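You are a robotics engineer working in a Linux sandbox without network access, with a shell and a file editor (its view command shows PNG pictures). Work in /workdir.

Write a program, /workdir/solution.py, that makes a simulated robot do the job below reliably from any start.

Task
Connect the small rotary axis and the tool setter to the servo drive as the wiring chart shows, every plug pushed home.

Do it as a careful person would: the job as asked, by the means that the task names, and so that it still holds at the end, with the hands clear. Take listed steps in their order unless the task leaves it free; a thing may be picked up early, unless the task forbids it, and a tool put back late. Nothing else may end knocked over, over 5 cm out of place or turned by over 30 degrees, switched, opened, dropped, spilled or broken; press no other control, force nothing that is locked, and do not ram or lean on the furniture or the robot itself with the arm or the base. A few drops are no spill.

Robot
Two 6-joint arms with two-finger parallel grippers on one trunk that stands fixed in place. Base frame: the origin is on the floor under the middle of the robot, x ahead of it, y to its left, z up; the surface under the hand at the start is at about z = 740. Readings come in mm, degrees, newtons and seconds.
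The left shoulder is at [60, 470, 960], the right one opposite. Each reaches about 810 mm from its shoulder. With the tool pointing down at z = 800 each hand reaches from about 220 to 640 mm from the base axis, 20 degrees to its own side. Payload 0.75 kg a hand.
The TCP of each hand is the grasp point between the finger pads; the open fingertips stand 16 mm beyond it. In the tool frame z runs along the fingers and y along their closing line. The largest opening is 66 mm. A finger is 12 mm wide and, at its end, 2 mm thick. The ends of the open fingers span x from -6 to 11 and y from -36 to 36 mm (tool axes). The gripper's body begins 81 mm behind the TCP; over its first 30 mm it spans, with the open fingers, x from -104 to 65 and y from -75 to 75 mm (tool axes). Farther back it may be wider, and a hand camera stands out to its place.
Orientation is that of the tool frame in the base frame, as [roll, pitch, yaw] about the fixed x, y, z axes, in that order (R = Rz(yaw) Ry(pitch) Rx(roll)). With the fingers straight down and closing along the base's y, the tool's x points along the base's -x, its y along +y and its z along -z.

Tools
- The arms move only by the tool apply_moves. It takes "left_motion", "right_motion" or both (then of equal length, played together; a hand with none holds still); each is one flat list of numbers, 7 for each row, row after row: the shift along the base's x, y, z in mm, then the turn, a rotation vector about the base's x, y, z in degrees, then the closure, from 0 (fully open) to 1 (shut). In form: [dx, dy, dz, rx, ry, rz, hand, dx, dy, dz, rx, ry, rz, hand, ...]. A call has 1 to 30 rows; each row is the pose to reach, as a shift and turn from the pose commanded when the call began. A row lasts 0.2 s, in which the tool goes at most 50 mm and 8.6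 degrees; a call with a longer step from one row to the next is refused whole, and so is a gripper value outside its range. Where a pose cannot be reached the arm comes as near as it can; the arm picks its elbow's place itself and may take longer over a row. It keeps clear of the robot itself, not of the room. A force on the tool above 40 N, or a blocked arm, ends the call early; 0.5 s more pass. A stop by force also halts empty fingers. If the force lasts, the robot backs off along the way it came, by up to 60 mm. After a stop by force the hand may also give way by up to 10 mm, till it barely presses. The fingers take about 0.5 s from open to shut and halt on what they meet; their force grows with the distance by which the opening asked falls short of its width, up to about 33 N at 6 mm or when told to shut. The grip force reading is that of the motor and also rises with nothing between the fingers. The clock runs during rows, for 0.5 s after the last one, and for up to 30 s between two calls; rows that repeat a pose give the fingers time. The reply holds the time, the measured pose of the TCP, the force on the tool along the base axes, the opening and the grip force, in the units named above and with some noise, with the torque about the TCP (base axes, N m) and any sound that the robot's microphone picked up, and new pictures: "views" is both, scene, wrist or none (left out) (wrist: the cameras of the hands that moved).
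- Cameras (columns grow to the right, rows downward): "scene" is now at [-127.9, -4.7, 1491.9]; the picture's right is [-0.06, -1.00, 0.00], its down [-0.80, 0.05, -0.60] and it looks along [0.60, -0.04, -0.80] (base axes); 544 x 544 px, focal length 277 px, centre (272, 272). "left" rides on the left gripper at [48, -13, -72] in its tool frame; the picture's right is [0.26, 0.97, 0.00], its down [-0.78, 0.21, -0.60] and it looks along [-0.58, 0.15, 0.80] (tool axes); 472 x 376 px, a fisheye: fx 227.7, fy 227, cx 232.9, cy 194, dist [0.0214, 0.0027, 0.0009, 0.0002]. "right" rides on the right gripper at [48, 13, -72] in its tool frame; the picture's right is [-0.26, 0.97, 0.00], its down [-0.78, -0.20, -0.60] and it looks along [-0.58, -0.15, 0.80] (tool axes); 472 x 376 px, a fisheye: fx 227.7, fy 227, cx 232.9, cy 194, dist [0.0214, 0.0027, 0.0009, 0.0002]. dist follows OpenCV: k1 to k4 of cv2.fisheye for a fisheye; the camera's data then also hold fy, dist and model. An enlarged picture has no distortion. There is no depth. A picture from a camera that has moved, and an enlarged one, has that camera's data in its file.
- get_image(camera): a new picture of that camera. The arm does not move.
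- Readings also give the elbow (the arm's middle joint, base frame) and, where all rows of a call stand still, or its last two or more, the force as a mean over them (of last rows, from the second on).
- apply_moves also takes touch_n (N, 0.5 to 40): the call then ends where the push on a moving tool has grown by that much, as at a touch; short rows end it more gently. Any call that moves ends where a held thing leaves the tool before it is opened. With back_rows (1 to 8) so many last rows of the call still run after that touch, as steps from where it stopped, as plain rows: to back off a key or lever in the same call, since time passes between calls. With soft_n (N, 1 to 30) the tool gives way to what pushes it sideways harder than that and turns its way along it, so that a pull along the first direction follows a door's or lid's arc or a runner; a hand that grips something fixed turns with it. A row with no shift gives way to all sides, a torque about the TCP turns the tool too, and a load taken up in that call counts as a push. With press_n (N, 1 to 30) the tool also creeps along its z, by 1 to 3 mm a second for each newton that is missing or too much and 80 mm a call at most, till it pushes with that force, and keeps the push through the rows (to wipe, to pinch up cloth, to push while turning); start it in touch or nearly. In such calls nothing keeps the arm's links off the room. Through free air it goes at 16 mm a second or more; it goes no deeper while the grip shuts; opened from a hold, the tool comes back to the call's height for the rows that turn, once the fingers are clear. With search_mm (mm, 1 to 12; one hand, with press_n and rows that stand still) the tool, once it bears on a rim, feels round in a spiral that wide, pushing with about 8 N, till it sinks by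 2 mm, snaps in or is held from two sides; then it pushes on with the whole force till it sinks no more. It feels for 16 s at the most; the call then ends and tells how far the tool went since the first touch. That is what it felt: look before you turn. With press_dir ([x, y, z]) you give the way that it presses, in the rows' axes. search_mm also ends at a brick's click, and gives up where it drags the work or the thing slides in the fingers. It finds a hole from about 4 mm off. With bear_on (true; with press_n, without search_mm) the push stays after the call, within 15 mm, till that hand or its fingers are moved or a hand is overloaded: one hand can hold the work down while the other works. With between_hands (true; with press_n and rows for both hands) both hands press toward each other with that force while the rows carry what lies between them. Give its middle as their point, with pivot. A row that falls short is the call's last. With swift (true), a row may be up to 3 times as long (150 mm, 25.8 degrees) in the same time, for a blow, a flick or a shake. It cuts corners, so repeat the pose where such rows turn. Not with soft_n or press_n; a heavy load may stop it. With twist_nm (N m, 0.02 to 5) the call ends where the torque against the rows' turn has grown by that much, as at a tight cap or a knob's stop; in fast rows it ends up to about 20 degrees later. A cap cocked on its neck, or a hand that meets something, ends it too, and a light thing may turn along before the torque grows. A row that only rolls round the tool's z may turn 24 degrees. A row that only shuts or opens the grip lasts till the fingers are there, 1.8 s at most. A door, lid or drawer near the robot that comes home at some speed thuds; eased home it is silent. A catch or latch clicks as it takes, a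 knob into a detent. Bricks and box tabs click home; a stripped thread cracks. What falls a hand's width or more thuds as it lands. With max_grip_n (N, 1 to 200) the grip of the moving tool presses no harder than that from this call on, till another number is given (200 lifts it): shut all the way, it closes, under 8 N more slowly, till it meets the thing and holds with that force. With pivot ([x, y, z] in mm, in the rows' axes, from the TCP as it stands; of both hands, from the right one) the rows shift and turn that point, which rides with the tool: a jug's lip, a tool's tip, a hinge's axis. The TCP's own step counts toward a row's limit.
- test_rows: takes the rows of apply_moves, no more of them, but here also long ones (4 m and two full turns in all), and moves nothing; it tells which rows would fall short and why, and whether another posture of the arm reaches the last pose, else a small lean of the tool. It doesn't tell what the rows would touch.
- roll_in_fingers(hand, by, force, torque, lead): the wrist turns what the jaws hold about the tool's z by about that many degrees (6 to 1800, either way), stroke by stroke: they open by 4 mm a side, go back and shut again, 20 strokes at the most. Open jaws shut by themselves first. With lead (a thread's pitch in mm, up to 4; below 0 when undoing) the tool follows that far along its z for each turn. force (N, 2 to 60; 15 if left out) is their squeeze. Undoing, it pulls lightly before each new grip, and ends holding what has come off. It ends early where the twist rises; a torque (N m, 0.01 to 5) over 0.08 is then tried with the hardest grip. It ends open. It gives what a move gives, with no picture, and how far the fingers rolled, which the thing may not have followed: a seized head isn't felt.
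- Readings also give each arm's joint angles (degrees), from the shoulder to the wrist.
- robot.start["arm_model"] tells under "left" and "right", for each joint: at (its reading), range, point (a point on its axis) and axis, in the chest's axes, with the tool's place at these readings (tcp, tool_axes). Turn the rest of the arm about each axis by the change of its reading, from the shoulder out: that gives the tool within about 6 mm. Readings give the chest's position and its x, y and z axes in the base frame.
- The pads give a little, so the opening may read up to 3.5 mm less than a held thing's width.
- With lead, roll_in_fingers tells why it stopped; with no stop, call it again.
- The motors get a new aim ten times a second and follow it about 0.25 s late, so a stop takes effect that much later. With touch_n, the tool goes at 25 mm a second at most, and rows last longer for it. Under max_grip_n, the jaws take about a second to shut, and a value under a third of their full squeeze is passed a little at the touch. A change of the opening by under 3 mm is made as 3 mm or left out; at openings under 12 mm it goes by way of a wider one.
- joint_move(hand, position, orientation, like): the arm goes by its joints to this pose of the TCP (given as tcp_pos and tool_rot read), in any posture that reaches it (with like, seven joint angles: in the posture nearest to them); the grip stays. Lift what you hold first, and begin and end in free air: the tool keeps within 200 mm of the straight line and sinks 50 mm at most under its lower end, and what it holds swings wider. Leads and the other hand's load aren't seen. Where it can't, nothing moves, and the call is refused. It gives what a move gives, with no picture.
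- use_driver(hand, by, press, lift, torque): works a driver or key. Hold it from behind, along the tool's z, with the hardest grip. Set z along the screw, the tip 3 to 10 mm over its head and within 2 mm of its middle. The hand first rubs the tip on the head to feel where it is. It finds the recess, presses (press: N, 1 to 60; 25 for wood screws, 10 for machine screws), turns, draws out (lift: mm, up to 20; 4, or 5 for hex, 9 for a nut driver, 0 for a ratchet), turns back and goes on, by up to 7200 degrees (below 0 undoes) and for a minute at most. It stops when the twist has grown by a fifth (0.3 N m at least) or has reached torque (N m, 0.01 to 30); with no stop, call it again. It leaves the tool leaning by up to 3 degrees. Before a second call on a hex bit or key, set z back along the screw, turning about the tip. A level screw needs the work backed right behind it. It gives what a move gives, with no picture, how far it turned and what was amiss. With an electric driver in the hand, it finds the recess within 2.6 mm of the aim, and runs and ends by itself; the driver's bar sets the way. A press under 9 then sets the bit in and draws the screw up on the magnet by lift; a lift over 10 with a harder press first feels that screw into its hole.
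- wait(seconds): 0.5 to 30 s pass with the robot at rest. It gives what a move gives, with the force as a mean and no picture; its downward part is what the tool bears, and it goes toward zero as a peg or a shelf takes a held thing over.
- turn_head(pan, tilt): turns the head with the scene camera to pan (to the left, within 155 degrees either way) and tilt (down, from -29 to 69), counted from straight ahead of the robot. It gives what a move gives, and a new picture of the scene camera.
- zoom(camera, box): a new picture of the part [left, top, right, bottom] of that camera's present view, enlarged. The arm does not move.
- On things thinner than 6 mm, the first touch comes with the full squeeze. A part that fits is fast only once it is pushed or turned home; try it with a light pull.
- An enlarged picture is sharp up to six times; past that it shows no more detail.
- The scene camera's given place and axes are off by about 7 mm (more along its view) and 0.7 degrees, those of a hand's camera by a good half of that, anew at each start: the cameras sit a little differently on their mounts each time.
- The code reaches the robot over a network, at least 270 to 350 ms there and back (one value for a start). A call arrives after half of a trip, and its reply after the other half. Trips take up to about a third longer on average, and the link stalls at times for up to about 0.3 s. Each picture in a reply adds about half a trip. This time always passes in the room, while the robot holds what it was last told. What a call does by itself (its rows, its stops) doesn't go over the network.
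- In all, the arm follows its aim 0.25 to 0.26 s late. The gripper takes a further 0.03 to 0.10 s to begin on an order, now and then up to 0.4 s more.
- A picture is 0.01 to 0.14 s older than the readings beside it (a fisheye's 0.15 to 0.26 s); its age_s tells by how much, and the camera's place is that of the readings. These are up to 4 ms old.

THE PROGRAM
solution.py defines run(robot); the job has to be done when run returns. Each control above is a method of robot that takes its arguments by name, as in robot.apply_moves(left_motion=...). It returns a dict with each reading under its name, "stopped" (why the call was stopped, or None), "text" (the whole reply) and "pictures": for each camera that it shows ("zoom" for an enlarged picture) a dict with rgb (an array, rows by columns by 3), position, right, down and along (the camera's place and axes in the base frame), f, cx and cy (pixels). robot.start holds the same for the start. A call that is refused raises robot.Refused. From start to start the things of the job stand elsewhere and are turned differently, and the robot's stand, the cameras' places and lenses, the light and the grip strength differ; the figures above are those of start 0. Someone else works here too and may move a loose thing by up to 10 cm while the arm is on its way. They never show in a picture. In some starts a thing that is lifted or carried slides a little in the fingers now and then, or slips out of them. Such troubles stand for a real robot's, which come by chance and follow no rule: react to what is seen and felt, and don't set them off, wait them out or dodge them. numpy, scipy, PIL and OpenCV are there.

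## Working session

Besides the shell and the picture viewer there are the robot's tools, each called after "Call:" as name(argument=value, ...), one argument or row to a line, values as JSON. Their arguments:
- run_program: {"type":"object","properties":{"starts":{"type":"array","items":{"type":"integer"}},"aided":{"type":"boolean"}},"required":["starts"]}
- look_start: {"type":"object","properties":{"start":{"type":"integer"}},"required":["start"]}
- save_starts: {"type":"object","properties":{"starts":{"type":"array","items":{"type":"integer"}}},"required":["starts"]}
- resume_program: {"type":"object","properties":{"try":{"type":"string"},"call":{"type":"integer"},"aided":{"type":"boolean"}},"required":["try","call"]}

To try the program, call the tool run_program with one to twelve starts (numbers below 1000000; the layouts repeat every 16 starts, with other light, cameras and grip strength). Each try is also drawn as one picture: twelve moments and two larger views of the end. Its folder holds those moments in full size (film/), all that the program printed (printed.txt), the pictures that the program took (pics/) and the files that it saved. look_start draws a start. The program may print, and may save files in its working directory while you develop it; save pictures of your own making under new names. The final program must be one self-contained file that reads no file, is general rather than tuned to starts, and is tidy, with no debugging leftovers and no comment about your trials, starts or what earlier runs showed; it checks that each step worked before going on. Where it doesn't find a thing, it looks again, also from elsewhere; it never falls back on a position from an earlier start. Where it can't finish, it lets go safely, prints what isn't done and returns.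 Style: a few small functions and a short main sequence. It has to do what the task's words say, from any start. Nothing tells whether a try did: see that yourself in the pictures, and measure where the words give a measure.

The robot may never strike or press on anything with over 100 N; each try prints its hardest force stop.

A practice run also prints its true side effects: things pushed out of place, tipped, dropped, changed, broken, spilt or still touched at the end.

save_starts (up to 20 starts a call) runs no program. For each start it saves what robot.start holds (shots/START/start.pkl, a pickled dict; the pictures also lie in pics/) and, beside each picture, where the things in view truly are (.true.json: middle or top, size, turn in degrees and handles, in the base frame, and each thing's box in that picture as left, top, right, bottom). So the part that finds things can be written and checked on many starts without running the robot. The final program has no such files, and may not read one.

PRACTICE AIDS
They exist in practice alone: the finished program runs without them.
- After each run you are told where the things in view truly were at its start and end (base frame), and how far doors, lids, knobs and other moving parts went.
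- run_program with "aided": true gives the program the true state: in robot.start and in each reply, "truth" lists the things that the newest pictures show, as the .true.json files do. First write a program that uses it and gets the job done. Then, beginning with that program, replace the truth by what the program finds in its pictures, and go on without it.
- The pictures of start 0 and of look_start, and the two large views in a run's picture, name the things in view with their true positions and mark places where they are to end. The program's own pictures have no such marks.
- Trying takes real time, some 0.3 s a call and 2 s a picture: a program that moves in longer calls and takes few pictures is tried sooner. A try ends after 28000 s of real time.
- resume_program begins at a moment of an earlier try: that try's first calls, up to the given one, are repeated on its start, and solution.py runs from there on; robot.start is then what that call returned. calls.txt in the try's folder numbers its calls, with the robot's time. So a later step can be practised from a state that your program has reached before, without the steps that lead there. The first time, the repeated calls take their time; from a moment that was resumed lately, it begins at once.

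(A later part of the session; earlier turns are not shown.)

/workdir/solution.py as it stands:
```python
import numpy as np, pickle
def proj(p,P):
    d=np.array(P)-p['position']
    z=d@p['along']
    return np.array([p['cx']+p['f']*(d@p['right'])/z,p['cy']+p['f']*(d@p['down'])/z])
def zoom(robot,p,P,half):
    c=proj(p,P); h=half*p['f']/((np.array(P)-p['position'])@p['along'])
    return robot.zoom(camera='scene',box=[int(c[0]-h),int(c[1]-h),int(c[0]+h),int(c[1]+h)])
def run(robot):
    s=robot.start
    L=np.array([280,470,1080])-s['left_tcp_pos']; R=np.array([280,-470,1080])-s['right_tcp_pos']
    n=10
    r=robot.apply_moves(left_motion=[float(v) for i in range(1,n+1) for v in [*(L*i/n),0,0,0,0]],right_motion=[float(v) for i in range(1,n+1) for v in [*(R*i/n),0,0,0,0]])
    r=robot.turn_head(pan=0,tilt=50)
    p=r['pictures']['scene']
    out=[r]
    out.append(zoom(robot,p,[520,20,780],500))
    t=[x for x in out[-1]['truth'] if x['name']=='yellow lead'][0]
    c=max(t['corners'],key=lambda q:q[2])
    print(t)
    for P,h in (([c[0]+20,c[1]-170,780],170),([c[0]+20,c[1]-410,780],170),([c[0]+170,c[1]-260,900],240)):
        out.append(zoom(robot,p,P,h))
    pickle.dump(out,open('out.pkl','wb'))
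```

Call:
run_program(
  starts=[0,1,2,3,4,5,6,7,8,9,10,11],
  aided=true,
)

```text
start 0: the program ran to its end; ended at 6 s after 6 calls; force stops 0; side effects: none; picture: runs/003_start0/film.png
truly, at the start (base frame, mm): orange lead middle [417.0, -2.0, 744.0]; orange plug middle [360.0, 233.0, 748.0], turned 15.0 degrees; orange plug middle [477.0, -235.0, 748.0], turned 8.0 degrees; green lead middle [337.0, -83.0, 743.0]; green plug middle [323.0, 159.0, 748.0], turned 3.0 degrees; green plug middle [352.0, -325.0, 748.0], turned 3.0 degrees; blue lead middle [453.0, -103.0, 743.0]; blue plug middle [460.0, 137.0, 748.0], turned 3.0 degrees; blue plug middle [447.0, -343.0, 748.0], turned 2.0 degrees; yellow lead middle [455.0, 131.0, 744.0]; yellow plug middle [471.0, -29.0, 751.0], turned 66.0 degrees
truly, at the end (base frame, mm): orange lead middle [417.0, -2.0, 744.0]; orange plug middle [360.0, 233.0, 748.0], turned 15.0 degrees; orange plug middle [477.0, -235.0, 748.0], turned 8.0 degrees; green lead middle [337.0, -83.0, 743.0]; green plug middle [323.0, 159.0, 748.0], turned 3.0 degrees; green plug middle [352.0, -325.0, 748.0], turned 3.0 degrees; blue lead middle [453.0, -103.0, 743.0]; blue plug middle [460.0, 137.0, 748.0], turned 3.0 degrees; blue plug middle [447.0, -343.0, 748.0], turned 2.0 degrees; yellow lead middle [455.0, 131.0, 744.0]; yellow plug middle [471.0, -29.0, 751.0], turned 66.0 degrees; stepped top jaw middle [343.0, 445.0, 760.0], turned 3.0 degrees; master jaw middle [335.0, 530.0, 759.0], turned -6.0 degrees; stepped top jaw middle [428.0, 445.0, 760.0], turned -4.0 degrees; master jaw middle [420.0, 530.0, 759.0], turned 7.0 degrees; stepped top jaw middle [513.0, 445.0, 760.0], turned 9.0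 degrees
{'name': 'yellow lead', 'centre': [455.0, 131.0, 744.0], 'corners': [[468.0, -1.0, 747.0], [468.0, -1.0, 747.0], [520.0, 210.0, 755.0], [455.0, 208.0, 742.0]], 'top_z': 755.0}

start 1: the program ran to its end; ended at 7 s after 6 calls; force stops 0; side effects: none; picture: runs/003_start1/film.png
truly, at the start (base frame, mm): orange lead middle [235.0, 22.0, 743.0]; orange plug middle [234.0, 265.0, 748.0], turned 0.0 degrees; orange plug middle [237.0, -220.0, 748.0], turned 0.0 degrees; green lead middle [275.0, 109.0, 743.0]; green plug middle [271.0, 351.0, 748.0], turned 1.0 degrees; green plug middle [280.0, -134.0, 748.0], turned 1.0 degrees; blue lead middle [383.0, 130.0, 743.0]; blue plug middle [384.0, 373.0, 748.0], turned 0.0 degrees; blue plug middle [382.0, -112.0, 748.0], turned 0.0 degrees; yellow lead middle [390.0, 243.0, 746.0]; yellow plug middle [389.0, 87.0, 748.0], turned -2.0 degrees; wiring chart middle [675.0, -5.0, 873.0], turned -86.0 degrees; stepped top jaw middle [378.0, 545.0, 760.0], turned -4.0 degrees
truly, at the end (base frame, mm): orange lead middle [235.0, 22.0, 743.0]; orange plug middle [234.0, 265.0, 748.0], turned 0.0 degrees; orange plug middle [237.0, -220.0, 748.0], turned 0.0 degrees; green lead middle [275.0, 109.0, 743.0]; green plug middle [271.0, 351.0, 748.0], turned 1.0 degrees; green plug middle [280.0, -134.0, 748.0], turned 1.0 degrees; blue lead middle [383.0, 130.0, 743.0]; blue plug middle [384.0, 373.0, 748.0], turned 0.0 degrees; blue plug middle [382.0, -112.0, 748.0], turned 0.0 degrees; yellow lead middle [390.0, 243.0, 746.0]; yellow plug middle [389.0, 87.0, 748.0], turned -2.0 degrees; stepped top jaw middle [293.0, 545.0, 760.0], turned 3.0 degrees; stepped top jaw middle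 [378.0, 545.0, 760.0], turned -4.0 degrees; rest pad middle [327.0, -627.0, 761.0], turned -90.0 degrees; locating pin middle [373.0, -627.0, 769.0], turned -90.0 degrees; master jaw middle [285.0, 630.0, 759.0], turned -6.0 degrees
{'name': 'yellow lead', 'centre': [390.0, 243.0, 746.0], 'corners': [[390.0, 116.0, 748.0], [390.0, 116.0, 748.0], [470.0, 310.0, 755.0], [400.0, 314.0, 747.0]], 'top_z': 755.0}

start 2: the program ran to its end; ended at 6 s after 6 calls; force stops 0; side effects: none; picture: runs/003_start2/film.png
truly, at the start (base frame, mm): orange lead middle [326.0, 118.0, 743.0]; orange plug middle [276.0, 355.0, 748.0], turned 12.0 degrees; orange plug middle [377.0, -119.0, 748.0], turned 12.0 degrees; green lead middle [261.0, -33.0, 743.0]; green plug middle [272.0, 210.0, 748.0], turned -3.0 degrees; green plug middle [250.0, -275.0, 748.0], turned -3.0 degrees; blue lead middle [418.0, -48.0, 743.0]; blue plug middle [416.0, 194.0, 748.0], turned 1.0 degrees; blue plug middle [421.0, -291.0, 748.0], turned 1.0 degrees; yellow lead middle [395.0, 246.0, 744.0]; yellow plug middle [400.0, 91.0, 748.0], turned -1.0 degrees; wiring chart middle [672.0, 58.0, 873.0], turned -90.0 degrees
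truly, at the end (base frame, mm): orange lead middle [326.0, 118.0, 743.0]; orange plug middle [276.0, 355.0, 748.0], turned 12.0 degrees; orange plug middle [377.0, -119.0, 748.0], turned 12.0 degrees; green lead middle [261.0, -33.0, 743.0]; green plug middle [272.0, 210.0, 748.0], turned -3.0 degrees; green plug middle [250.0, -275.0, 748.0], turned -3.0 degrees; blue lead middle [418.0, -48.0, 743.0]; blue plug middle [416.0, 194.0, 748.0], turned 1.0 degrees; blue plug middle [421.0, -291.0, 748.0], turned 1.0 degrees; yellow lead middle [395.0, 246.0, 744.0]; yellow plug middle [400.0, 91.0, 748.0], turned -1.0 degrees; stepped top jaw middle [293.0, 545.0, 760.0], turned 3.0 degrees; stepped top jaw middle [378.0, 545.0, 760.0], turned -4.0 degrees; rest pad middle [327.0, -627.0, 761.0], turned -90.0 degrees; locating pin middle [373.0, -627.0, 769.0], turned -90.0 degrees; master jaw middle [285.0, 630.0, 759.0], turned -6.0 degrees
{'name': 'yellow lead', 'centre': [395.0, 246.0, 744.0], 'corners': [[400.0, 120.0, 748.0], [400.0, 120.0, 748.0], [470.0, 310.0, 755.0], [401.0, 318.0, 742.0]], 'top_z': 755.0}

start 3: the program ran to its end; ended at 6 s after 6 calls; force stops 0; side effects: none; picture: runs/003_start3/film.png
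truly, at the start (base frame, mm): orange lead middle [301.0, 37.0, 743.0]; orange plug middle [304.0, 280.0, 748.0], turned -1.0 degrees; orange plug middle [298.0, -205.0, 748.0], turned -1.0 degrees; green lead middle [375.0, 20.0, 743.0]; green plug middle [361.0, 262.0, 748.0], turned 3.0 degrees; green plug middle [388.0, -223.0, 748.0], turned 3.0 degrees; blue lead middle [454.0, 61.0, 743.0]; blue plug middle [452.0, 303.0, 748.0], turned 0.0 degrees; blue plug middle [455.0, -182.0, 748.0], turned 0.0 degrees; yellow lead middle [498.0, 217.0, 744.0]; yellow plug middle [478.0, 50.0, 748.0], turned -3.0 degrees
truly, at the end (base frame, mm): orange lead middle [301.0, 37.0, 743.0]; orange plug middle [304.0, 280.0, 748.0], turned -1.0 degrees; orange plug middle [298.0, -205.0, 748.0], turned -1.0 degrees; green lead middle [375.0, 20.0, 743.0]; green plug middle [361.0, 262.0, 748.0], turned 3.0 degrees; green plug middle [388.0, -223.0, 748.0], turned 3.0 degrees; blue lead middle [454.0, 61.0, 743.0]; blue plug middle [452.0, 303.0, 748.0], turned 0.0 degrees; blue plug middle [455.0, -182.0, 748.0], turned 0.0 degrees; yellow lead middle [498.0, 217.0, 744.0]; yellow plug middle [478.0, 50.0, 748.0], turned -3.0 degrees; stepped top jaw middle [393.0, 545.0, 760.0], turned 3.0 degrees; rest pad middle [427.0, -627.0, 761.0], turned -90.0 degrees; master jaw middle [385.0, 630.0, 759.0], turned -6.0 degrees; heel post middle [427.0, -669.0, 771.0], turned -90.0 degrees; stepped top jaw middle [478.0, 545.0, 760.0], turned -4.0 degrees
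{'name': 'yellow lead', 'centre': [498.0, 217.0, 744.0], 'corners': [[479.0, 79.0, 748.0], [479.0, 79.0, 748.0], [570.0, 310.0, 755.0], [515.0, 304.0, 742.0]], 'top_z': 755.0}

start 4: the program ran to its end; ended at 7 s after 6 calls; force stops 0; side effects: none; picture: runs/003_start4/film.png
truly, at the start (base frame, mm): orange lead middle [332.0, 29.0, 745.0]; orange plug middle [339.0, 270.0, 749.0], turned -6.0 degrees; orange plug middle [333.0, -210.0, 748.0], turned 0.0 degrees; green lead middle [340.0, 131.0, 743.0]; green plug middle [300.0, 369.0, 748.0], turned 11.0 degrees; green plug middle [378.0, -106.0, 748.0], turned 4.0 degrees; blue lead middle [532.0, 2.0, 743.0]; blue plug middle [537.0, 246.0, 748.0], turned -4.0 degrees; blue plug middle [538.0, -241.0, 748.0], turned 0.0 degrees; yellow lead middle [520.0, 238.0, 744.0]; yellow plug middle [508.0, 65.0, 748.0], turned 8.0 degrees
truly, at the end (base frame, mm): orange lead middle [332.0, 29.0, 745.0]; orange plug middle [339.0, 270.0, 749.0], turned -6.0 degrees; orange plug middle [333.0, -210.0, 748.0], turned 0.0 degrees; green lead middle [340.0, 131.0, 743.0]; green plug middle [300.0, 369.0, 748.0], turned 11.0 degrees; green plug middle [378.0, -106.0, 748.0], turned 4.0 degrees; blue lead middle [532.0, 2.0, 743.0]; blue plug middle [537.0, 246.0, 748.0], turned -4.0 degrees; blue plug middle [538.0, -241.0, 748.0], turned 0.0 degrees; yellow lead middle [520.0, 238.0, 744.0]; yellow plug middle [508.0, 65.0, 748.0], turned 8.0 degrees; rest pad middle [427.0, -577.0, 761.0], turned -90.0 degrees; stepped top jaw middle [393.0, 595.0, 760.0], turned 3.0 degrees; heel post middle [427.0, -619.0, 771.0], turned -90.0 degrees; locating pin middle [473.0, -577.0,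 769.0], turned -90.0 degrees; stepped top jaw middle [478.0, 595.0, 760.0], turned -4.0 degrees
{'name': 'yellow lead', 'centre': [520.0, 238.0, 744.0], 'corners': [[505.0, 94.0, 748.0], [505.0, 94.0, 748.0], [570.0, 360.0, 755.0], [552.0, 356.0, 752.0]], 'top_z': 755.0}

start 5: the program ran to its end; ended at 6 s after 6 calls; force stops 0; side effects: none; picture: runs/003_start5/film.png
truly, at the start (base frame, mm): orange lead middle [293.0, 72.0, 743.0]; orange plug middle [298.0, 314.0, 748.0], turned -1.0 degrees; orange plug middle [289.0, -171.0, 748.0], turned -1.0 degrees; green lead middle [382.0, -26.0, 743.0]; green plug middle [327.0, 210.0, 748.0], turned 13.0 degrees; green plug middle [436.0, -262.0, 748.0], turned 13.0 degrees; blue lead middle [480.0, -102.0, 743.0]; blue plug middle [488.0, 140.0, 748.0], turned -2.0 degrees; blue plug middle [472.0, -345.0, 748.0], turned -2.0 degrees; yellow lead middle [446.0, 181.0, 744.0]; yellow plug middle [435.0, 17.0, 748.0], turned -4.0 degrees; wiring chart middle [728.0, -12.0, 873.0], turned -87.0 degrees; stepped top jaw middle [343.0, 495.0, 760.0], turned 3.0 degrees
truly, at the end (base frame, mm): orange lead middle [293.0, 72.0, 743.0]; orange plug middle [298.0, 314.0, 748.0], turned -1.0 degrees; orange plug middle [289.0, -171.0, 748.0], turned -1.0 degrees; green lead middle [382.0, -26.0, 743.0]; green plug middle [327.0, 210.0, 748.0], turned 13.0 degrees; green plug middle [436.0, -262.0, 748.0], turned 13.0 degrees; blue lead middle [480.0, -102.0, 743.0]; blue plug middle [488.0, 140.0, 748.0], turned -2.0 degrees; blue plug middle [472.0, -345.0, 748.0], turned -2.0 degrees; yellow lead middle [446.0, 181.0, 744.0]; yellow plug middle [435.0, 17.0, 748.0], turned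 -4.0 degrees; stepped top jaw middle [343.0, 495.0, 760.0], turned 3.0 degrees; master jaw middle [335.0, 580.0, 759.0], turned -6.0 degrees; stepped top jaw middle [428.0, 495.0, 760.0], turned -4.0 degrees; master jaw middle [420.0, 580.0, 759.0], turned 7.0 degrees; rest pad middle [377.0, -677.0, 761.0], turned -90.0 degrees
{'name': 'yellow lead', 'centre': [446.0, 181.0, 744.0], 'corners': [[437.0, 46.0, 748.0], [437.0, 46.0, 748.0], [520.0, 260.0, 755.0], [459.0, 261.0, 742.0]], 'top_z': 755.0}

start 6: the program ran to its end; ended at 7 s after 6 calls; force stops 0; side effects: none; picture: runs/003_start6/film.png
truly, at the start (base frame, mm): orange lead middle [261.0, 52.0, 743.0]; orange plug middle [271.0, 294.0, 748.0], turned -2.0 degrees; orange plug middle [250.0, -190.0, 748.0], turned -2.0 degrees; green lead middle [406.0, 123.0, 744.0]; green plug middle [374.0, 355.0, 748.0], turned 11.0 degrees; green plug middle [467.0, -96.0, 748.0], turned 22.0 degrees; blue lead middle [418.0, -38.0, 744.0]; blue plug middle [385.0, 188.0, 748.0], turned -18.0 degrees; blue plug middle [472.0, -269.0, 748.0], turned 11.0 degrees; yellow lead middle [454.0, 250.0, 744.0]; yellow plug middle [490.0, 102.0, 748.0], turned 23.0 degrees
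truly, at the end (base frame, mm): orange lead middle [261.0, 52.0, 743.0]; orange plug middle [271.0, 294.0, 748.0], turned -2.0 degrees; orange plug middle [250.0, -190.0, 748.0], turned -2.0 degrees; green lead middle [406.0, 123.0, 744.0]; green plug middle [374.0, 355.0, 748.0], turned 11.0 degrees; green plug middle [467.0, -96.0, 748.0], turned 22.0 degrees; blue lead middle [418.0, -38.0, 744.0]; blue plug middle [385.0, 188.0, 748.0], turned -18.0 degrees; blue plug middle [472.0, -269.0, 748.0], turned 11.0 degrees; yellow lead middle [454.0, 250.0, 744.0]; yellow plug middle [490.0, 102.0, 748.0], turned 23.0 degrees; stepped top jaw middle [343.0, 545.0, 760.0], turned 3.0 degrees; stepped top jaw middle [428.0, 545.0, 760.0], turned -4.0 degrees; rest pad middle [377.0, -627.0, 761.0], turned -90.0 degrees; master jaw middle [335.0, 630.0, 759.0], turned -6.0 degrees; locating pin middle [423.0, -627.0, 769.0], turned -90.0 degrees
{'name': 'yellow lead', 'centre': [454.0, 250.0, 744.0], 'corners': [[479.0, 128.0, 748.0], [479.0, 128.0, 748.0], [520.0, 310.0, 755.0], [443.0, 316.0, 742.0]], 'top_z': 755.0}

start 7: the program ran to its end; ended at 6 s after 6 calls; force stops 0; side effects: none; picture: runs/003_start7/film.png
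truly, at the start (base frame, mm): orange lead middle [250.0, -103.0, 743.0]; orange plug middle [240.0, 139.0, 748.0], turned 2.0 degrees; orange plug middle [260.0, -345.0, 748.0], turned 2.0 degrees; green lead middle [451.0, -101.0, 743.0]; green plug middle [471.0, 141.0, 748.0], turned -5.0 degrees; green plug middle [430.0, -343.0, 748.0], turned -5.0 degrees; blue lead middle [352.0, -70.0, 743.0]; blue plug middle [316.0, 170.0, 748.0], turned 8.0 degrees; blue plug middle [388.0, -310.0, 748.0], turned 8.0 degrees; yellow lead middle [449.0, 120.0, 744.0]; yellow plug middle [433.0, -47.0, 748.0], turned -1.0 degrees; locating pin middle [423.0, -727.0, 769.0], turned -90.0 degrees; rest pad middle [377.0, -727.0, 761.0], turned -90.0 degrees
truly, at the end (base frame, mm): orange lead middle [250.0, -103.0, 743.0]; orange plug middle [240.0, 139.0, 748.0], turned 2.0 degrees; orange plug middle [260.0, -345.0, 748.0], turned 2.0 degrees; green lead middle [451.0, -101.0, 743.0]; green plug middle [471.0, 141.0, 748.0], turned -5.0 degrees; green plug middle [430.0, -343.0, 748.0], turned -5.0 degrees; blue lead middle [352.0, -70.0, 743.0]; blue plug middle [316.0, 170.0, 748.0], turned 8.0 degrees; blue plug middle [388.0, -310.0, 748.0], turned 8.0 degrees; yellow lead middle [449.0, 120.0, 744.0]; yellow plug middle [433.0, -47.0, 748.0], turned -1.0 degrees; stepped top jaw middle [343.0, 445.0, 760.0], turned 3.0 degrees; master jaw middle [335.0, 530.0, 759.0], turned -6.0 degrees; stepped top jaw middle [428.0, 445.0, 760.0], turned -4.0 degrees; master jaw middle [420.0, 530.0, 759.0], turned 7.0 degrees; master jaw middle [505.0, 530.0, 759.0], turned 0.0 degrees
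{'name': 'yellow lead', 'centre': [449.0, 120.0, 744.0], 'corners': [[434.0, -18.0, 748.0], [434.0, -18.0, 748.0], [520.0, 210.0, 755.0], [464.0, 206.0, 742.0]], 'top_z': 755.0}

start 8: the program ran to its end; ended at 6 s after 6 calls; force stops 0; side effects: none; picture: runs/003_start8/film.png
truly, at the start (base frame, mm): orange lead middle [277.0, 121.0, 743.0]; orange plug middle [266.0, 363.0, 748.0], turned 3.0 degrees; orange plug middle [287.0, -122.0, 748.0], turned 2.0 degrees; green lead middle [291.0, 12.0, 744.0]; green plug middle [327.0, 250.0, 748.0], turned -9.0 degrees; green plug middle [249.0, -225.0, 748.0], turned -6.0 degrees; blue lead middle [356.0, -28.0, 743.0]; blue plug middle [373.0, 214.0, 748.0], turned -4.0 degrees; blue plug middle [338.0, -270.0, 748.0], turned -4.0 degrees; yellow lead middle [462.0, 220.0, 744.0]; yellow plug middle [464.0, 55.0, 748.0], turned -6.0 degrees
truly, at the end (base frame, mm): orange lead middle [277.0, 121.0, 743.0]; orange plug middle [266.0, 363.0, 748.0], turned 3.0 degrees; orange plug middle [287.0, -122.0, 748.0], turned 2.0 degrees; green lead middle [291.0, 12.0, 744.0]; green plug middle [327.0, 250.0, 748.0], turned -9.0 degrees; green plug middle [249.0, -225.0, 748.0], turned -6.0 degrees; blue lead middle [356.0, -28.0, 743.0]; blue plug middle [373.0, 214.0, 748.0], turned -4.0 degrees; blue plug middle [338.0, -270.0, 748.0], turned -4.0 degrees; yellow lead middle [462.0, 220.0, 744.0]; yellow plug middle [464.0, 55.0, 748.0], turned -6.0 degrees; stepped top jaw middle [343.0, 545.0, 760.0], turned 3.0 degrees; rest pad middle [377.0, -627.0, 761.0], turned -90.0 degrees; stepped top jaw middle [428.0, 545.0, 760.0], turned -4.0 degrees; master jaw middle [335.0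, 630.0, 759.0], turned -6.0 degrees; locating pin middle [423.0, -627.0, 769.0], turned -90.0 degrees
{'name': 'yellow lead', 'centre': [462.0, 220.0, 744.0], 'corners': [[467.0, 84.0, 748.0], [467.0, 84.0, 748.0], [520.0, 310.0, 755.0], [460.0, 303.0, 742.0]], 'top_z': 755.0}

start 9: the program ran to its end; ended at 7 s after 6 calls; force stops 0; side effects: none; picture: runs/003_start9/film.png
truly, at the start (base frame, mm): orange lead middle [261.0, 28.0, 743.0]; orange plug middle [272.0, 270.0, 748.0], turned -3.0 degrees; orange plug middle [250.0, -214.0, 748.0], turned -3.0 degrees; green lead middle [404.0, 100.0, 744.0]; green plug middle [359.0, 333.0, 748.0], turned 18.0 degrees; green plug middle [456.0, -130.0, 748.0], turned 12.0 degrees; blue lead middle [414.0, -4.0, 743.0]; blue plug middle [407.0, 232.0, 748.0], turned 8.0 degrees; blue plug middle [399.0, -242.0, 748.0], turned 0.0 degrees; yellow lead middle [467.0, 194.0, 744.0]; yellow plug middle [448.0, 23.0, 748.0], turned -6.0 degrees; wiring chart middle [730.0, 70.0, 873.0], turned -92.0 degrees; stepped top jaw middle [343.0, 545.0, 760.0], turned 3.0 degrees; stepped top jaw middle [428.0, 545.0, 760.0], turned -4.0 degrees
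truly, at the end (base frame, mm): orange lead middle [261.0, 28.0, 743.0]; orange plug middle [272.0, 270.0, 748.0], turned -3.0 degrees; orange plug middle [250.0, -214.0, 748.0], turned -3.0 degrees; green lead middle [404.0, 100.0, 744.0]; green plug middle [359.0, 333.0, 748.0], turned 18.0 degrees; green plug middle [456.0, -130.0, 748.0], turned 12.0 degrees; blue lead middle [414.0, -4.0, 743.0]; blue plug middle [407.0, 232.0, 748.0], turned 8.0 degrees; blue plug middle [399.0, -242.0, 748.0], turned 0.0 degrees; yellow lead middle [467.0, 194.0, 744.0]; yellow plug middle [448.0, 23.0, 748.0], turned -6.0 degrees; stepped top jaw middle [343.0, 545.0, 760.0], turned 3.0 degrees; rest pad middle [377.0, -627.0, 761.0], turned -90.0 degrees; stepped top jaw middle [428.0, 545.0, 760.0], turned -4.0 degrees; master jaw middle [335.0, 630.0, 759.0], turned -6.0 degrees; locating pin middle [423.0, -627.0, 769.0], turned -90.0 degrees
{'name': 'yellow lead', 'centre': [467.0, 194.0, 744.0], 'corners': [[450.0, 51.0, 748.0], [450.0, 51.0, 748.0], [520.0, 310.0, 755.0], [497.0, 306.0, 751.0]], 'top_z': 755.0}

start 10: the program ran to its end; ended at 7 s after 6 calls; force stops 0; side effects: none; picture: runs/003_start10/film.png
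truly, at the start (base frame, mm): orange lead middle [322.0, 172.0, 743.0]; orange plug middle [389.0, 405.0, 748.0], turned -16.0 degrees; orange plug middle [257.0, -61.0, 748.0], turned -15.0 degrees; green lead middle [326.0, 77.0, 744.0]; green plug middle [323.0, 318.0, 748.0], turned 8.0 degrees; green plug middle [321.0, -165.0, 748.0], turned 0.0 degrees; blue lead middle [418.0, 35.0, 743.0]; blue plug middle [456.0, 275.0, 748.0], turned -9.0 degrees; blue plug middle [381.0, -204.0, 748.0], turned -9.0 degrees; yellow lead middle [463.0, 261.0, 747.0]; yellow plug middle [480.0, 96.0, 748.0], turned 7.0 degrees; stepped top jaw middle [428.0, 595.0, 760.0], turned -4.0 degrees; stepped top jaw middle [343.0, 595.0, 760.0], turned 3.0 degrees; wiring chart middle [719.0, 60.0, 873.0], turned -91.0 degrees; stepped top jaw middle [513.0, 596.0, 760.0], turned 9.0 degrees
truly, at the end (base frame, mm): orange lead middle [322.0, 172.0, 743.0]; orange plug middle [389.0, 405.0, 748.0], turned -16.0 degrees; orange plug middle [257.0, -61.0, 748.0], turned -15.0 degrees; green lead middle [326.0, 77.0, 744.0]; green plug middle [323.0, 318.0, 748.0], turned 8.0 degrees; green plug middle [321.0, -165.0, 748.0], turned 0.0 degrees; blue lead middle [418.0, 35.0, 743.0]; blue plug middle [456.0, 275.0, 748.0], turned -9.0 degrees; blue plug middle [381.0, -204.0, 748.0], turned -9.0 degrees; yellow lead middle [463.0, 261.0, 747.0]; yellow plug middle [480.0, 96.0, 748.0], turned 7.0 degrees; rest pad middle [377.0, -577.0, 761.0], turned -90.0 degrees; stepped top jaw middle [343.0, 595.0, 760.0], turned 3.0 degrees; heel post middle [377.0, -619.0, 771.0], turned -90.0 degrees; locating pin middle [423.0, -577.0, 769.0], turned -90.0 degrees; stepped top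 jaw middle [428.0, 595.0, 760.0], turned -4.0 degrees
{'name': 'yellow lead', 'centre': [463.0, 261.0, 747.0], 'corners': [[477.0, 124.0, 748.0], [477.0, 124.0, 748.0], [520.0, 360.0, 755.0], [466.0, 348.0, 742.0]], 'top_z': 755.0}

start 11: the program ran to its end; ended at 7 s after 6 calls; force stops 0; side effects: none; picture: runs/003_start11/film.png
truly, at the start (base frame, mm): orange lead middle [347.0, 172.0, 743.0]; orange plug middle [340.0, 414.0, 748.0], turned 2.0 degrees; orange plug middle [354.0, -71.0, 748.0], turned 2.0 degrees; green lead middle [479.0, 166.0, 743.0]; green plug middle [469.0, 407.0, 748.0], turned 3.0 degrees; green plug middle [497.0, -73.0, 748.0], turned 8.0 degrees; blue lead middle [437.0, 76.0, 743.0]; blue plug middle [371.0, 311.0, 748.0], turned 16.0 degrees; blue plug middle [503.0, -159.0, 748.0], turned 20.0 degrees; yellow lead middle [509.0, 273.0, 747.0]; yellow plug middle [542.0, 116.0, 748.0], turned 15.0 degrees
truly, at the end (base frame, mm): orange lead middle [347.0, 172.0, 743.0]; orange plug middle [340.0, 414.0, 748.0], turned 2.0 degrees; orange plug middle [354.0, -71.0, 748.0], turned 2.0 degrees; green lead middle [479.0, 166.0, 743.0]; green plug middle [469.0, 407.0, 748.0], turned 3.0 degrees; green plug middle [497.0, -73.0, 748.0], turned 8.0 degrees; blue lead middle [437.0, 76.0, 743.0]; blue plug middle [371.0, 311.0, 748.0], turned 16.0 degrees; blue plug middle [503.0, -159.0, 748.0], turned 20.0 degrees; yellow lead middle [509.0, 273.0, 747.0]; yellow plug middle [542.0, 116.0, 748.0], turned 15.0 degrees; stepped top jaw middle [393.0, 595.0, 760.0], turned 3.0 degrees; rest pad middle [427.0, -577.0, 761.0], turned -90.0 degrees; heel post middle [427.0, -619.0, 771.0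], turned -90.0 degrees; locating pin middle [473.0, -577.0, 769.0], turned -90.0 degrees; stepped top jaw middle [478.0, 595.0, 760.0], turned -4.0 degrees
{'name': 'yellow lead', 'centre': [509.0, 273.0, 747.0], 'corners': [[535.0, 144.0, 748.0], [535.0, 144.0, 748.0], [570.0, 360.0, 755.0], [505.0, 349.0, 747.0]], 'top_z': 755.0}
```

Call:
run_program(
  starts=[12,13,14,15],
  aided=true,
)

```text
start 12: the program ran to its end; ended at 7 s after 6 calls; force stops 0; side effects: none; picture: runs/004_start12/film.png
truly, at the start (base frame, mm): orange lead middle [242.0, 50.0, 743.0]; orange plug middle [239.0, 293.0, 748.0], turned 1.0 degrees; orange plug middle [245.0, -192.0, 748.0], turned 1.0 degrees; green lead middle [354.0, 156.0, 743.0]; green plug middle [369.0, 396.0, 748.0], turned -4.0 degrees; green plug middle [333.0, -84.0, 748.0], turned -4.0 degrees; blue lead middle [360.0, 70.0, 744.0]; blue plug middle [318.0, 307.0, 748.0], turned 11.0 degrees; blue plug middle [397.0, -168.0, 748.0], turned 10.0 degrees; yellow lead middle [470.0, 265.0, 744.0]; yellow plug middle [482.0, 99.0, 748.0], turned -2.0 degrees
truly, at the end (base frame, mm): orange lead middle [242.0, 50.0, 743.0]; orange plug middle [239.0, 293.0, 748.0], turned 1.0 degrees; orange plug middle [245.0, -192.0, 748.0], turned 1.0 degrees; green lead middle [354.0, 156.0, 743.0]; green plug middle [369.0, 396.0, 748.0], turned -4.0 degrees; green plug middle [333.0, -84.0, 748.0], turned -4.0 degrees; blue lead middle [360.0, 70.0, 744.0]; blue plug middle [318.0, 307.0, 748.0], turned 11.0 degrees; blue plug middle [397.0, -168.0, 748.0], turned 10.0 degrees; yellow lead middle [470.0, 265.0, 744.0]; yellow plug middle [482.0, 99.0, 748.0], turned -2.0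 degrees; rest pad middle [377.0, -577.0, 761.0], turned -90.0 degrees; stepped top jaw middle [343.0, 595.0, 760.0], turned 3.0 degrees; heel post middle [377.0, -619.0, 771.0], turned -90.0 degrees; locating pin middle [423.0, -577.0, 769.0], turned -90.0 degrees; stepped top jaw middle [428.0, 595.0, 760.0], turned -4.0 degrees
{'name': 'yellow lead', 'centre': [470.0, 265.0, 744.0], 'corners': [[483.0, 128.0, 748.0], [483.0, 128.0, 748.0], [520.0, 360.0, 755.0], [465.0, 352.0, 742.0]], 'top_z': 755.0}

start 13: the program ran to its end; ended at 6 s after 6 calls; force stops 0; side effects: none; picture: runs/004_start13/film.png
truly, at the start (base frame, mm): orange lead middle [370.0, 92.0, 744.0]; orange plug middle [367.0, 327.0, 748.0], turned 4.0 degrees; orange plug middle [389.0, -137.0, 748.0], turned 5.0 degrees; green lead middle [314.0, 94.0, 743.0]; green plug middle [319.0, 336.0, 748.0], turned -1.0 degrees; green plug middle [310.0, -149.0, 748.0], turned -1.0 degrees; blue lead middle [358.0, 8.0, 744.0]; blue plug middle [363.0, 245.0, 748.0], turned 0.0 degrees; blue plug middle [350.0, -230.0, 748.0], turned 2.0 degrees; yellow lead middle [406.0, 236.0, 745.0]; yellow plug middle [416.0, 75.0, 748.0], turned 1.0 degrees; wiring chart middle [679.0, 10.0, 873.0], turned -90.0 degrees
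truly, at the end (base frame, mm): orange lead middle [370.0, 92.0, 744.0]; orange plug middle [367.0, 327.0, 748.0], turned 4.0 degrees; orange plug middle [389.0, -137.0, 748.0], turned 5.0 degrees; green lead middle [314.0, 94.0, 743.0]; green plug middle [319.0, 336.0, 748.0], turned -1.0 degrees; green plug middle [310.0, -149.0, 748.0], turned -1.0 degrees; blue lead middle [358.0, 8.0, 744.0]; blue plug middle [363.0, 245.0, 748.0], turned 0.0 degrees; blue plug middle [350.0, -230.0, 748.0], turned 2.0 degrees; yellow lead middle [406.0, 236.0, 745.0]; yellow plug middle [416.0, 75.0, 748.0], turned 1.0 degrees; stepped top jaw middle [293.0, 545.0, 760.0], turned 3.0 degrees; stepped top jaw middle [378.0, 545.0, 760.0], turned -4.0 degrees; rest pad middle [327.0, -627.0, 761.0], turned -90.0 degrees; locating pin middle [373.0, -627.0, 769.0], turned -90.0 degrees; master jaw middle [285.0, 630.0, 759.0], turned -6.0 degrees
{'name': 'yellow lead', 'centre': [406.0, 236.0, 745.0], 'corners': [[416.0, 104.0, 748.0], [416.0, 104.0, 748.0], [470.0, 310.0, 755.0], [400.0, 310.0, 744.0]], 'top_z': 755.0}

start 14: the program ran to its end; ended at 6 s after 6 calls; force stops 0; side effects: none; picture: runs/004_start14/film.png
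truly, at the start (base frame, mm): orange lead middle [291.0, -5.0, 743.0]; orange plug middle [339.0, 233.0, 748.0], turned -11.0 degrees; orange plug middle [244.0, -243.0, 748.0], turned -11.0 degrees; green lead middle [372.0, -6.0, 743.0]; green plug middle [409.0, 232.0, 748.0], turned -6.0 degrees; green plug middle [329.0, -243.0, 748.0], turned -9.0 degrees; blue lead middle [371.0, -114.0, 744.0]; blue plug middle [369.0, 124.0, 748.0], turned -6.0 degrees; blue plug middle [364.0, -355.0, 748.0], turned 0.0 degrees; yellow lead middle [443.0, 143.0, 744.0]; yellow plug middle [435.0, -14.0, 748.0], turned -7.0 degrees; wiring chart middle [729.0, -72.0, 873.0], turned -88.0 degrees
truly, at the end (base frame, mm): orange lead middle [291.0, -5.0, 743.0]; orange plug middle [339.0, 233.0, 748.0], turned -11.0 degrees; orange plug middle [244.0, -243.0, 748.0], turned -11.0 degrees; green lead middle [372.0, -6.0, 743.0]; green plug middle [409.0, 232.0, 748.0], turned -6.0 degrees; green plug middle [329.0, -243.0, 748.0], turned -9.0 degrees; blue lead middle [371.0, -114.0, 744.0]; blue plug middle [369.0, 124.0, 748.0], turned -6.0 degrees; blue plug middle [364.0, -355.0, 748.0], turned 0.0 degrees; yellow lead middle [443.0, 143.0, 744.0]; yellow plug middle [435.0, -14.0, 748.0], turned -7.0 degrees; stepped top jaw middle [343.0, 445.0, 760.0], turned 3.0 degrees; master jaw middle [335.0, 530.0, 759.0], turned -6.0 degrees; stepped top jaw middle [428.0, 445.0, 760.0], turned -4.0 degrees; master jaw middle [420.0, 530.0, 759.0], turned 7.0 degrees; stepped top jaw middle [513.0, 445.0, 760.0], turned 9.0 degrees
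{'name': 'yellow lead', 'centre': [443.0, 143.0, 744.0], 'corners': [[439.0, 14.0, 748.0], [439.0, 14.0, 748.0], [520.0, 210.0, 755.0], [451.0, 216.0, 742.0]], 'top_z': 755.0}

start 15: the program ran to its end; ended at 6 s after 6 calls; force stops 0; side effects: none; picture: runs/004_start15/film.png
truly, at the start (base frame, mm): orange lead middle [341.0, 65.0, 743.0]; orange plug middle [346.0, 307.0, 748.0], turned -1.0 degrees; orange plug middle [336.0, -178.0, 748.0], turned -1.0 degrees; green lead middle [493.0, 180.0, 743.0]; green plug middle [476.0, 422.0, 748.0], turned 4.0 degrees; green plug middle [507.0, -61.0, 748.0], turned 6.0 degrees; blue lead middle [501.0, -6.0, 744.0]; blue plug middle [458.0, 227.0, 748.0], turned 5.0 degrees; blue plug middle [541.0, -242.0, 748.0], turned 10.0 degrees; yellow lead middle [533.0, 243.0, 744.0]; yellow plug middle [545.0, 72.0, 748.0], turned 0.0 degrees
truly, at the end (base frame, mm): orange lead middle [341.0, 65.0, 743.0]; orange plug middle [346.0, 307.0, 748.0], turned -1.0 degrees; orange plug middle [336.0, -178.0, 748.0], turned -1.0 degrees; green lead middle [493.0, 180.0, 743.0]; green plug middle [476.0, 422.0, 748.0], turned 4.0 degrees; green plug middle [507.0, -61.0, 748.0], turned 6.0 degrees; blue lead middle [501.0, -6.0, 744.0]; blue plug middle [458.0, 227.0, 748.0], turned 5.0 degrees; blue plug middle [541.0, -242.0, 748.0], turned 10.0 degrees; yellow lead middle [533.0, 243.0, 744.0]; yellow plug middle [545.0, 72.0, 748.0], turned 0.0 degrees; rest pad middle [427.0, -577.0, 761.0], turned -90.0 degrees; stepped top jaw middle [393.0, 595.0, 760.0], turned 3.0 degrees; heel post middle [427.0, -619.0, 771.0], turned -90.0 degrees; locating pin middle [473.0, -577.0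, 769.0], turned -90.0 degrees; stepped top jaw middle [478.0, 595.0, 760.0], turned -4.0 degrees
{'name': 'yellow lead', 'centre': [533.0, 243.0, 744.0], 'corners': [[545.0, 100.0, 748.0], [545.0, 100.0, 748.0], [570.0, 360.0, 755.0], [544.0, 353.0, 749.0]], 'top_z': 755.0}
```

```bash
cd /workdir; python3 -c "
import pickle,cv2,numpy as np,glob
ims=[]
for s in range(16):
    o=pickle.load(open(glob.glob(f'runs/00[34]_start{s}/out.pkl')[0],'rb'))
    a=o[2]['pictures']['zoom']['rgb'][200:340,60:500,::-1]; b=o[3]['pictures']['zoom']['rgb'][200:340,80:460,::-1]
    ims.append(np.hstack([a,b]))
cv2.imwrite('dev/a.png',np.hstack([np.vstack(ims[:8]),np.vstack(ims[8:])]))
"
```

```text
(no output)
```

View /workdir/dev/a.png

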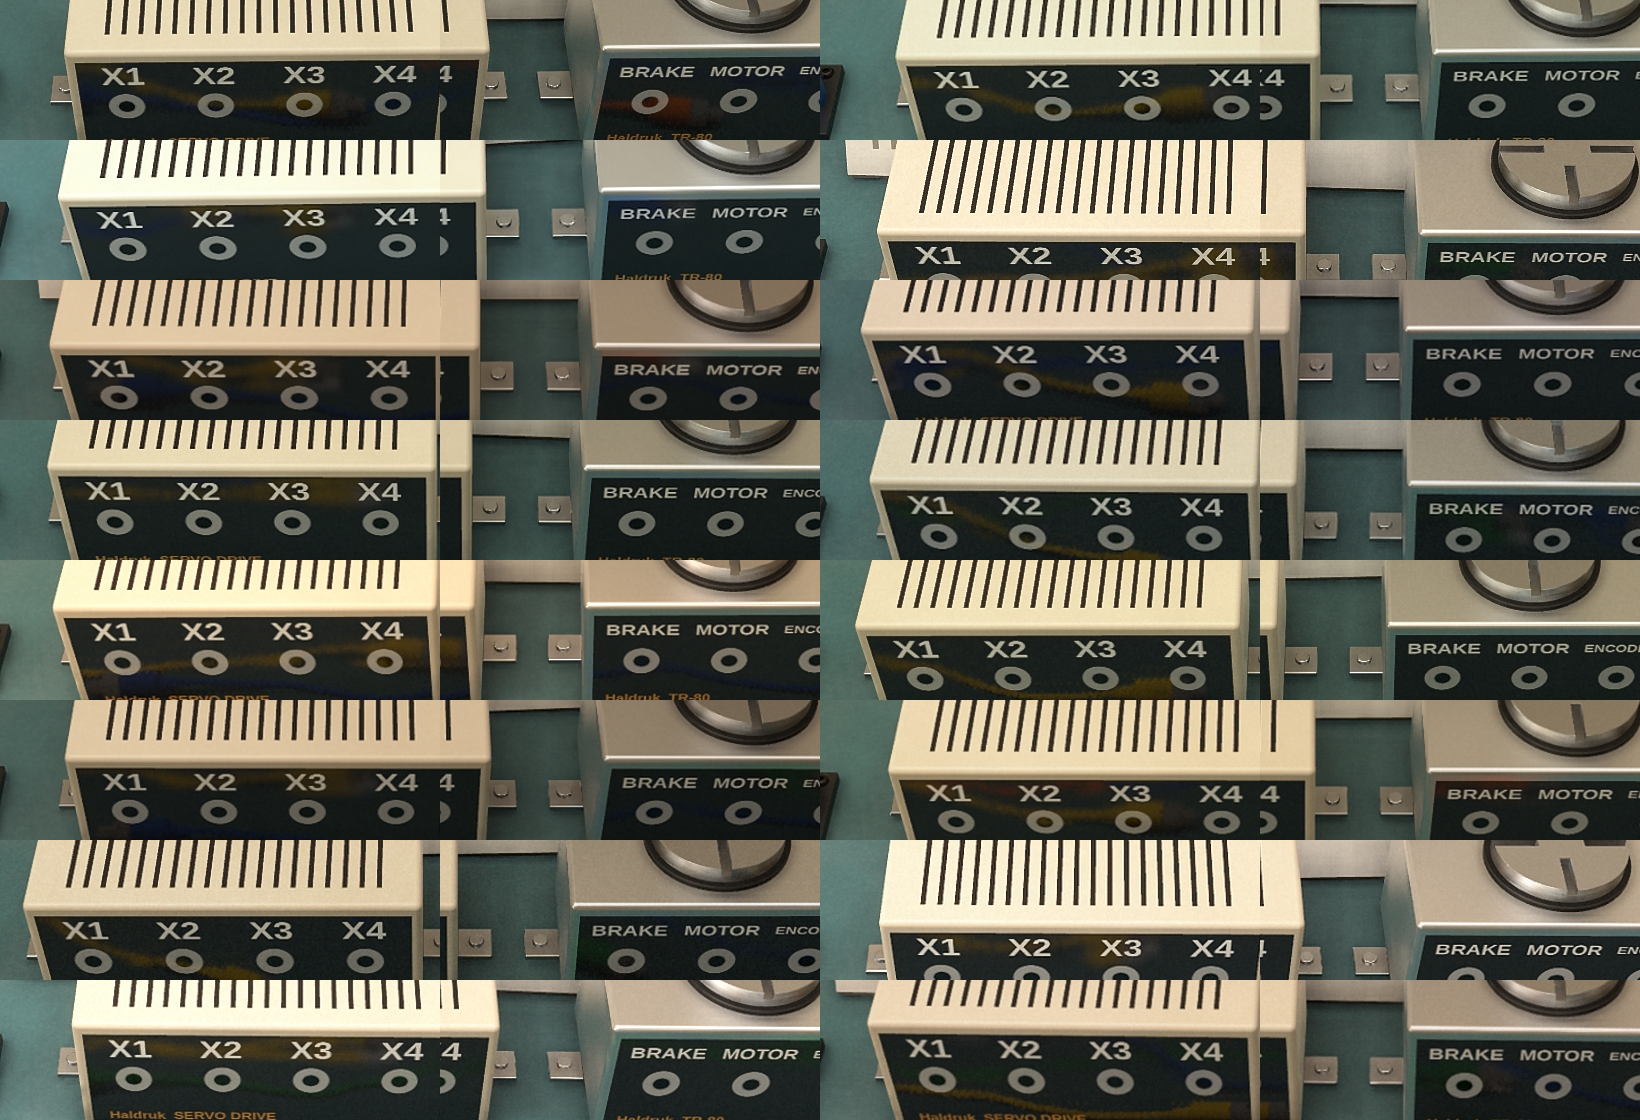

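```bash
cd /workdir; cat > dev/geo.py <<'E'
import pickle,cv2,numpy as np,glob
def ray(p,u,v):
    return p['right']*(u-p['cx'])/p['f']+p['down']*(v-p['cy'])/p['f']+p['along']
def onz(p,u,v,z):
    d=ray(p,u,v); return p['position']+d*(z-p['position'][2])/d[2]
def rings(p):
    g=cv2.GaussianBlur(p['rgb'].min(2),(0,0),0.7)
    bg=cv2.morphologyEx(g,cv2.MORPH_OPEN,np.ones((15,15),np.uint8))
    th=((g.astype(int)-bg>35)&(bg<80)).astype(np.uint8)
    cs,h=cv2.findContours(th,cv2.RETR_CCOMP,cv2.CHAIN_APPROX_NONE)
    out=[]
    for c,hh in zip(cs,h[0]):
        if hh[3]<0 and hh[2]>=0 and len(c)>50:
            e=cv2.fitEllipse(c); A=np.pi*e[1][0]*e[1][1]/4
            if abs(cv2.contourArea(c)/A-1)<0.03 and len(cs[hh[2]])>5:
                e2=cv2.fitEllipse(cs[hh[2]])
                if 0.35<max(e2[1])/max(e[1])<0.65: out.append((e,e2))
    return sorted(out,key=lambda e:e[0][0][0])
if __name__=='__main__':
  np.set_printoptions(precision=1,suppress=True,linewidth=200)
  for s in range(16):
    o=pickle.load(open(glob.glob(f'runs/00[34]_start{s}/out.pkl')[0],'rb'))
    t=[x for x in o[1]['truth'] if x['name']=='yellow lead'][0]; c=np.array(max(t['corners'],key=lambda q:q[2]))
    line=f'{s} {c[:2]} '
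    for k,sl in ((2,slice(0,4)),(3,slice(-3,None))):
        p=o[k]['pictures']['zoom']; R=rings(p)[sl]
        P=np.array([onz(p,*e[0][0],780) for e in R])
        d=P[0]-P[-1]; dep=(P[0]-p['position'])@p['along']
        line+=f"| n{len(P)} c {P.mean(0)[:2]-c[:2]} sp {np.linalg.norm(d)/(len(P)-1):.1f} yaw {np.degrees(np.arctan2(-d[0],d[1])):.1f} D {max(R[0][0][1])*dep/p['f']:.1f} {max(R[0][1][1])*dep/p['f']:.1f} "
    print(line)
E
python3 dev/geo.py
```

```text
0 [520. 210.] | n4 c [  -5.1 -198. ] sp 54.7 yaw 0.7 D 22.2 10.4 | n3 c [  -1.8 -471.7] sp 54.9 yaw 0.8 D 22.6 10.8 
1 [470. 310.] | n4 c [  -4.9 -200.1] sp 54.8 yaw 0.9 D 22.7 10.5 | n3 c [  -0.6 -474.9] sp 55.2 yaw 0.9 D 22.4 10.9 
2 [470. 310.] | n4 c [ -14.7 -196.7] sp 54.6 yaw -0.2 D 22.5 10.6 | n3 c [ -15.5 -470. ] sp 54.7 yaw -0.2 D 22.1 10.9 
3 [570. 310.] | n4 c [  -2.5 -190.5] sp 54.4 yaw -0.3 D 22.4 10.4 | n3 c [  -4.1 -462. ] sp 54.3 yaw -0.4 D 22.1 10.7 
4 [570. 360.] | n4 c [  -2.9 -195.7] sp 54.3 yaw 0.4 D 22.7 10.8 | n3 c [  -1.1 -467.3] sp 54.5 yaw 0.3 D 22.2 10.6 
5 [520. 260.] | n4 c [  -8.4 -201.2] sp 54.3 yaw -0.1 D 21.9 10.9 | n3 c [  -9.1 -472.8] sp 54.5 yaw -0.1 D 22.2 10.8 
6 [520. 310.] | n4 c [ -16.  -180.5] sp 55.4 yaw 0.0 D 22.7 10.9 | n3 c [ -15.8 -456.8] sp 55.2 yaw 0.0 D 22.5 10.9 
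7 [520. 210.] | n4 c [  -0.5 -202. ] sp 55.0 yaw -0.7 D 22.5 10.5 | n3 c [  -4.  -476.5] sp 54.9 yaw -0.8 D 23.0 10.6 
8 [520. 310.] | n4 c [  -9.3 -210.2] sp 54.4 yaw 0.6 D 22.6 10.6 | n3 c [  -6.2 -483.2] sp 54.9 yaw 0.6 D 22.5 10.8 
9 [520. 310.] | n4 c [ -37.1 -203.2] sp 53.8 yaw -0.3 D 22.1 10.5 | n3 c [ -38.6 -472.5] sp 54.0 yaw -0.4 D 22.1 10.4 
10 [520. 360.] | n4 c [  -5. -192.] sp 55.6 yaw 0.2 D 23.3 11.1 | n3 c [  -4. -470.] sp 55.7 yaw 0.2 D 22.5 10.8 
11 [570. 360.] | n4 c [ -16.2 -196.3] sp 54.5 yaw -0.5 D 22.8 10.9 | n3 c [  85.2 -479.4] sp 160.5 yaw -76.7 D 18.4 11.7 
12 [520. 360.] | n4 c [ -16.6 -186.8] sp 53.7 yaw 0.3 D 22.4 10.5 | n3 c [ -15.4 -454.4] sp 53.4 yaw 0.3 D 21.7 10.4 
13 [470. 310.] | n4 c [ -14.6 -207.4] sp 54.1 yaw -0.2 D 22.1 10.7 | n3 c [ -15.4 -477.9] sp 54.2 yaw -0.2 D 22.0 10.7 
14 [520. 210.] | n4 c [ -30.7 -195.5] sp 54.0 yaw -0.4 D 22.2 10.5 | n3 c [  69.5 -484.3] sp 155.5 yaw -80.8 D 18.4 11.8 
15 [570. 360.] | n4 c [   0.7 -194. ] sp 55.0 yaw -0.9 D 22.9 11.1 | n3 c [  -4.  -467.9] sp 54.6 yaw -1.0 D 22.3 10.6 
```

```bash
cd /workdir; cat > dev/lib0.py <<'E'
import numpy as np, pickle, cv2
from scipy.spatial.transform import Rotation as Rot
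np.set_printoptions(precision=1,suppress=True,linewidth=200)
LOG=open('log.txt','w'); OUT={}
def log(*a): print(*a,file=LOG,flush=True)
def keep(k,v):
    OUT[k]=v; pickle.dump(OUT,open('out.pkl','wb'))
def rot(ax,deg): return Rot.from_euler(ax,deg,degrees=True).as_matrix()
DOWN=np.diag([-1.,1,-1])
def grip_R(yaw,tilt,roll=0):
    return rot('z',yaw)@rot('x',roll)@rot('y',-tilt)@DOWN
def rv(R): return Rot.from_matrix(R).as_rotvec(degrees=True)
def vr(v): return Rot.from_rotvec(v,degrees=True).as_matrix()
class Hand:
    def __init__(s,robot,side):
        s.robot=robot; s.side=side; s.grip=0.; s.read(robot.start); s.cp=s.p.copy(); s.cR=s.R.copy()
    def read(s,r):
        s.r=r; s.p=np.array(r[s.side+'_tcp_pos']); s.R=rot('xyz',r[s.side+'_tool_rot']); s.f=np.array(r[s.side+'_ft_force']); s.gap=r[s.side+'_finger_gap']
    def rows(s,rows,**kw):
        r=s.robot.apply_moves(**{s.side+'_motion':[float(v) for row in rows for v in row]},**kw); s.read(r)
        s.cp=s.cp+rows[-1][:3]; s.cR=vr(rows[-1][3:6])@s.cR
        log(s.side,f"t{r['t']} p",s.p,'cmd-p',s.cp-s.p,'dR',rv(s.cR@s.R.T),'F',s.f,'gap',s.gap,r[s.side+'_gripper_force'],r['stopped'] or '',[l for l in r['text'].split('\n') if not l.startswith(('t:','left','right','chest','head'))])
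        return r
    def by(s,d,w=(0,0,0),step=30,turn=7,hold=0,grip=None,**kw):
        d=np.array(d,float); w=np.array(w,float)
        if grip is not None: s.grip=grip
        n=int(max(1,np.ceil(np.linalg.norm(d)/step),np.ceil(np.linalg.norm(w)/turn)))
        return s.rows([[*(d*min(i,n)/n),*(w*min(i,n)/n),s.grip] for i in range(1,n+1+hold)],**kw)
    def to(s,p,R,**kw): return s.by(np.array(p)-s.cp,rv(R@s.cR.T),**kw)
    def fix(s,p,R,**kw): return s.by(np.array(p)-s.p,rv(R@s.R.T),**kw)
    def zoom(s,box): return s.robot.zoom(camera=s.side,box=box)
E
cat dev/lib0.py - > solution.py <<'E'
def run(robot):
    L=Hand(robot,'left'); H=Hand(robot,'right')
    L.to([280,470,1080],DOWN)
    P=np.array([352,-325,748.]); R=grip_R(-87,30)
    H.to(P+[0,0,150],R)
    keep('h150',H.to(P+[0,0,100],R,views='wrist',grip=0.4)); keep('z150',H.zoom([120,20,360,212]))
    keep('h50',H.fix(P+[0,0,50],R,views='wrist'))
    keep('z50',H.zoom([120,40,360,232]))
    keep('h20',H.fix(P+[0,0,25],R,views='both'))
    keep('z20',H.zoom([120,60,360,252]))
    keep('h0',H.by([0,0,-35],step=5,touch_n=5,views='wrist'))
    keep('z0',H.zoom([120,80,360,272]))
    keep('g',H.by([0,0,0],grip=1,hold=3,views='wrist'))
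    keep('up',H.by([0,0,60],views='wrist'))
    keep('zup',H.zoom([120,80,360,272]))
    S=np.array([518,-315,780.])
    R=grip_R(0,30)
    keep('c',H.to(S+[-100,0,20],R,views='both'))
    keep('zc',H.zoom([120,80,360,272]))
    keep('c2',H.fix(S+[-70,0,5],R,views='wrist'))
    keep('zc2',H.zoom([120,80,360,272]))
E
```

```text
(no output)
```

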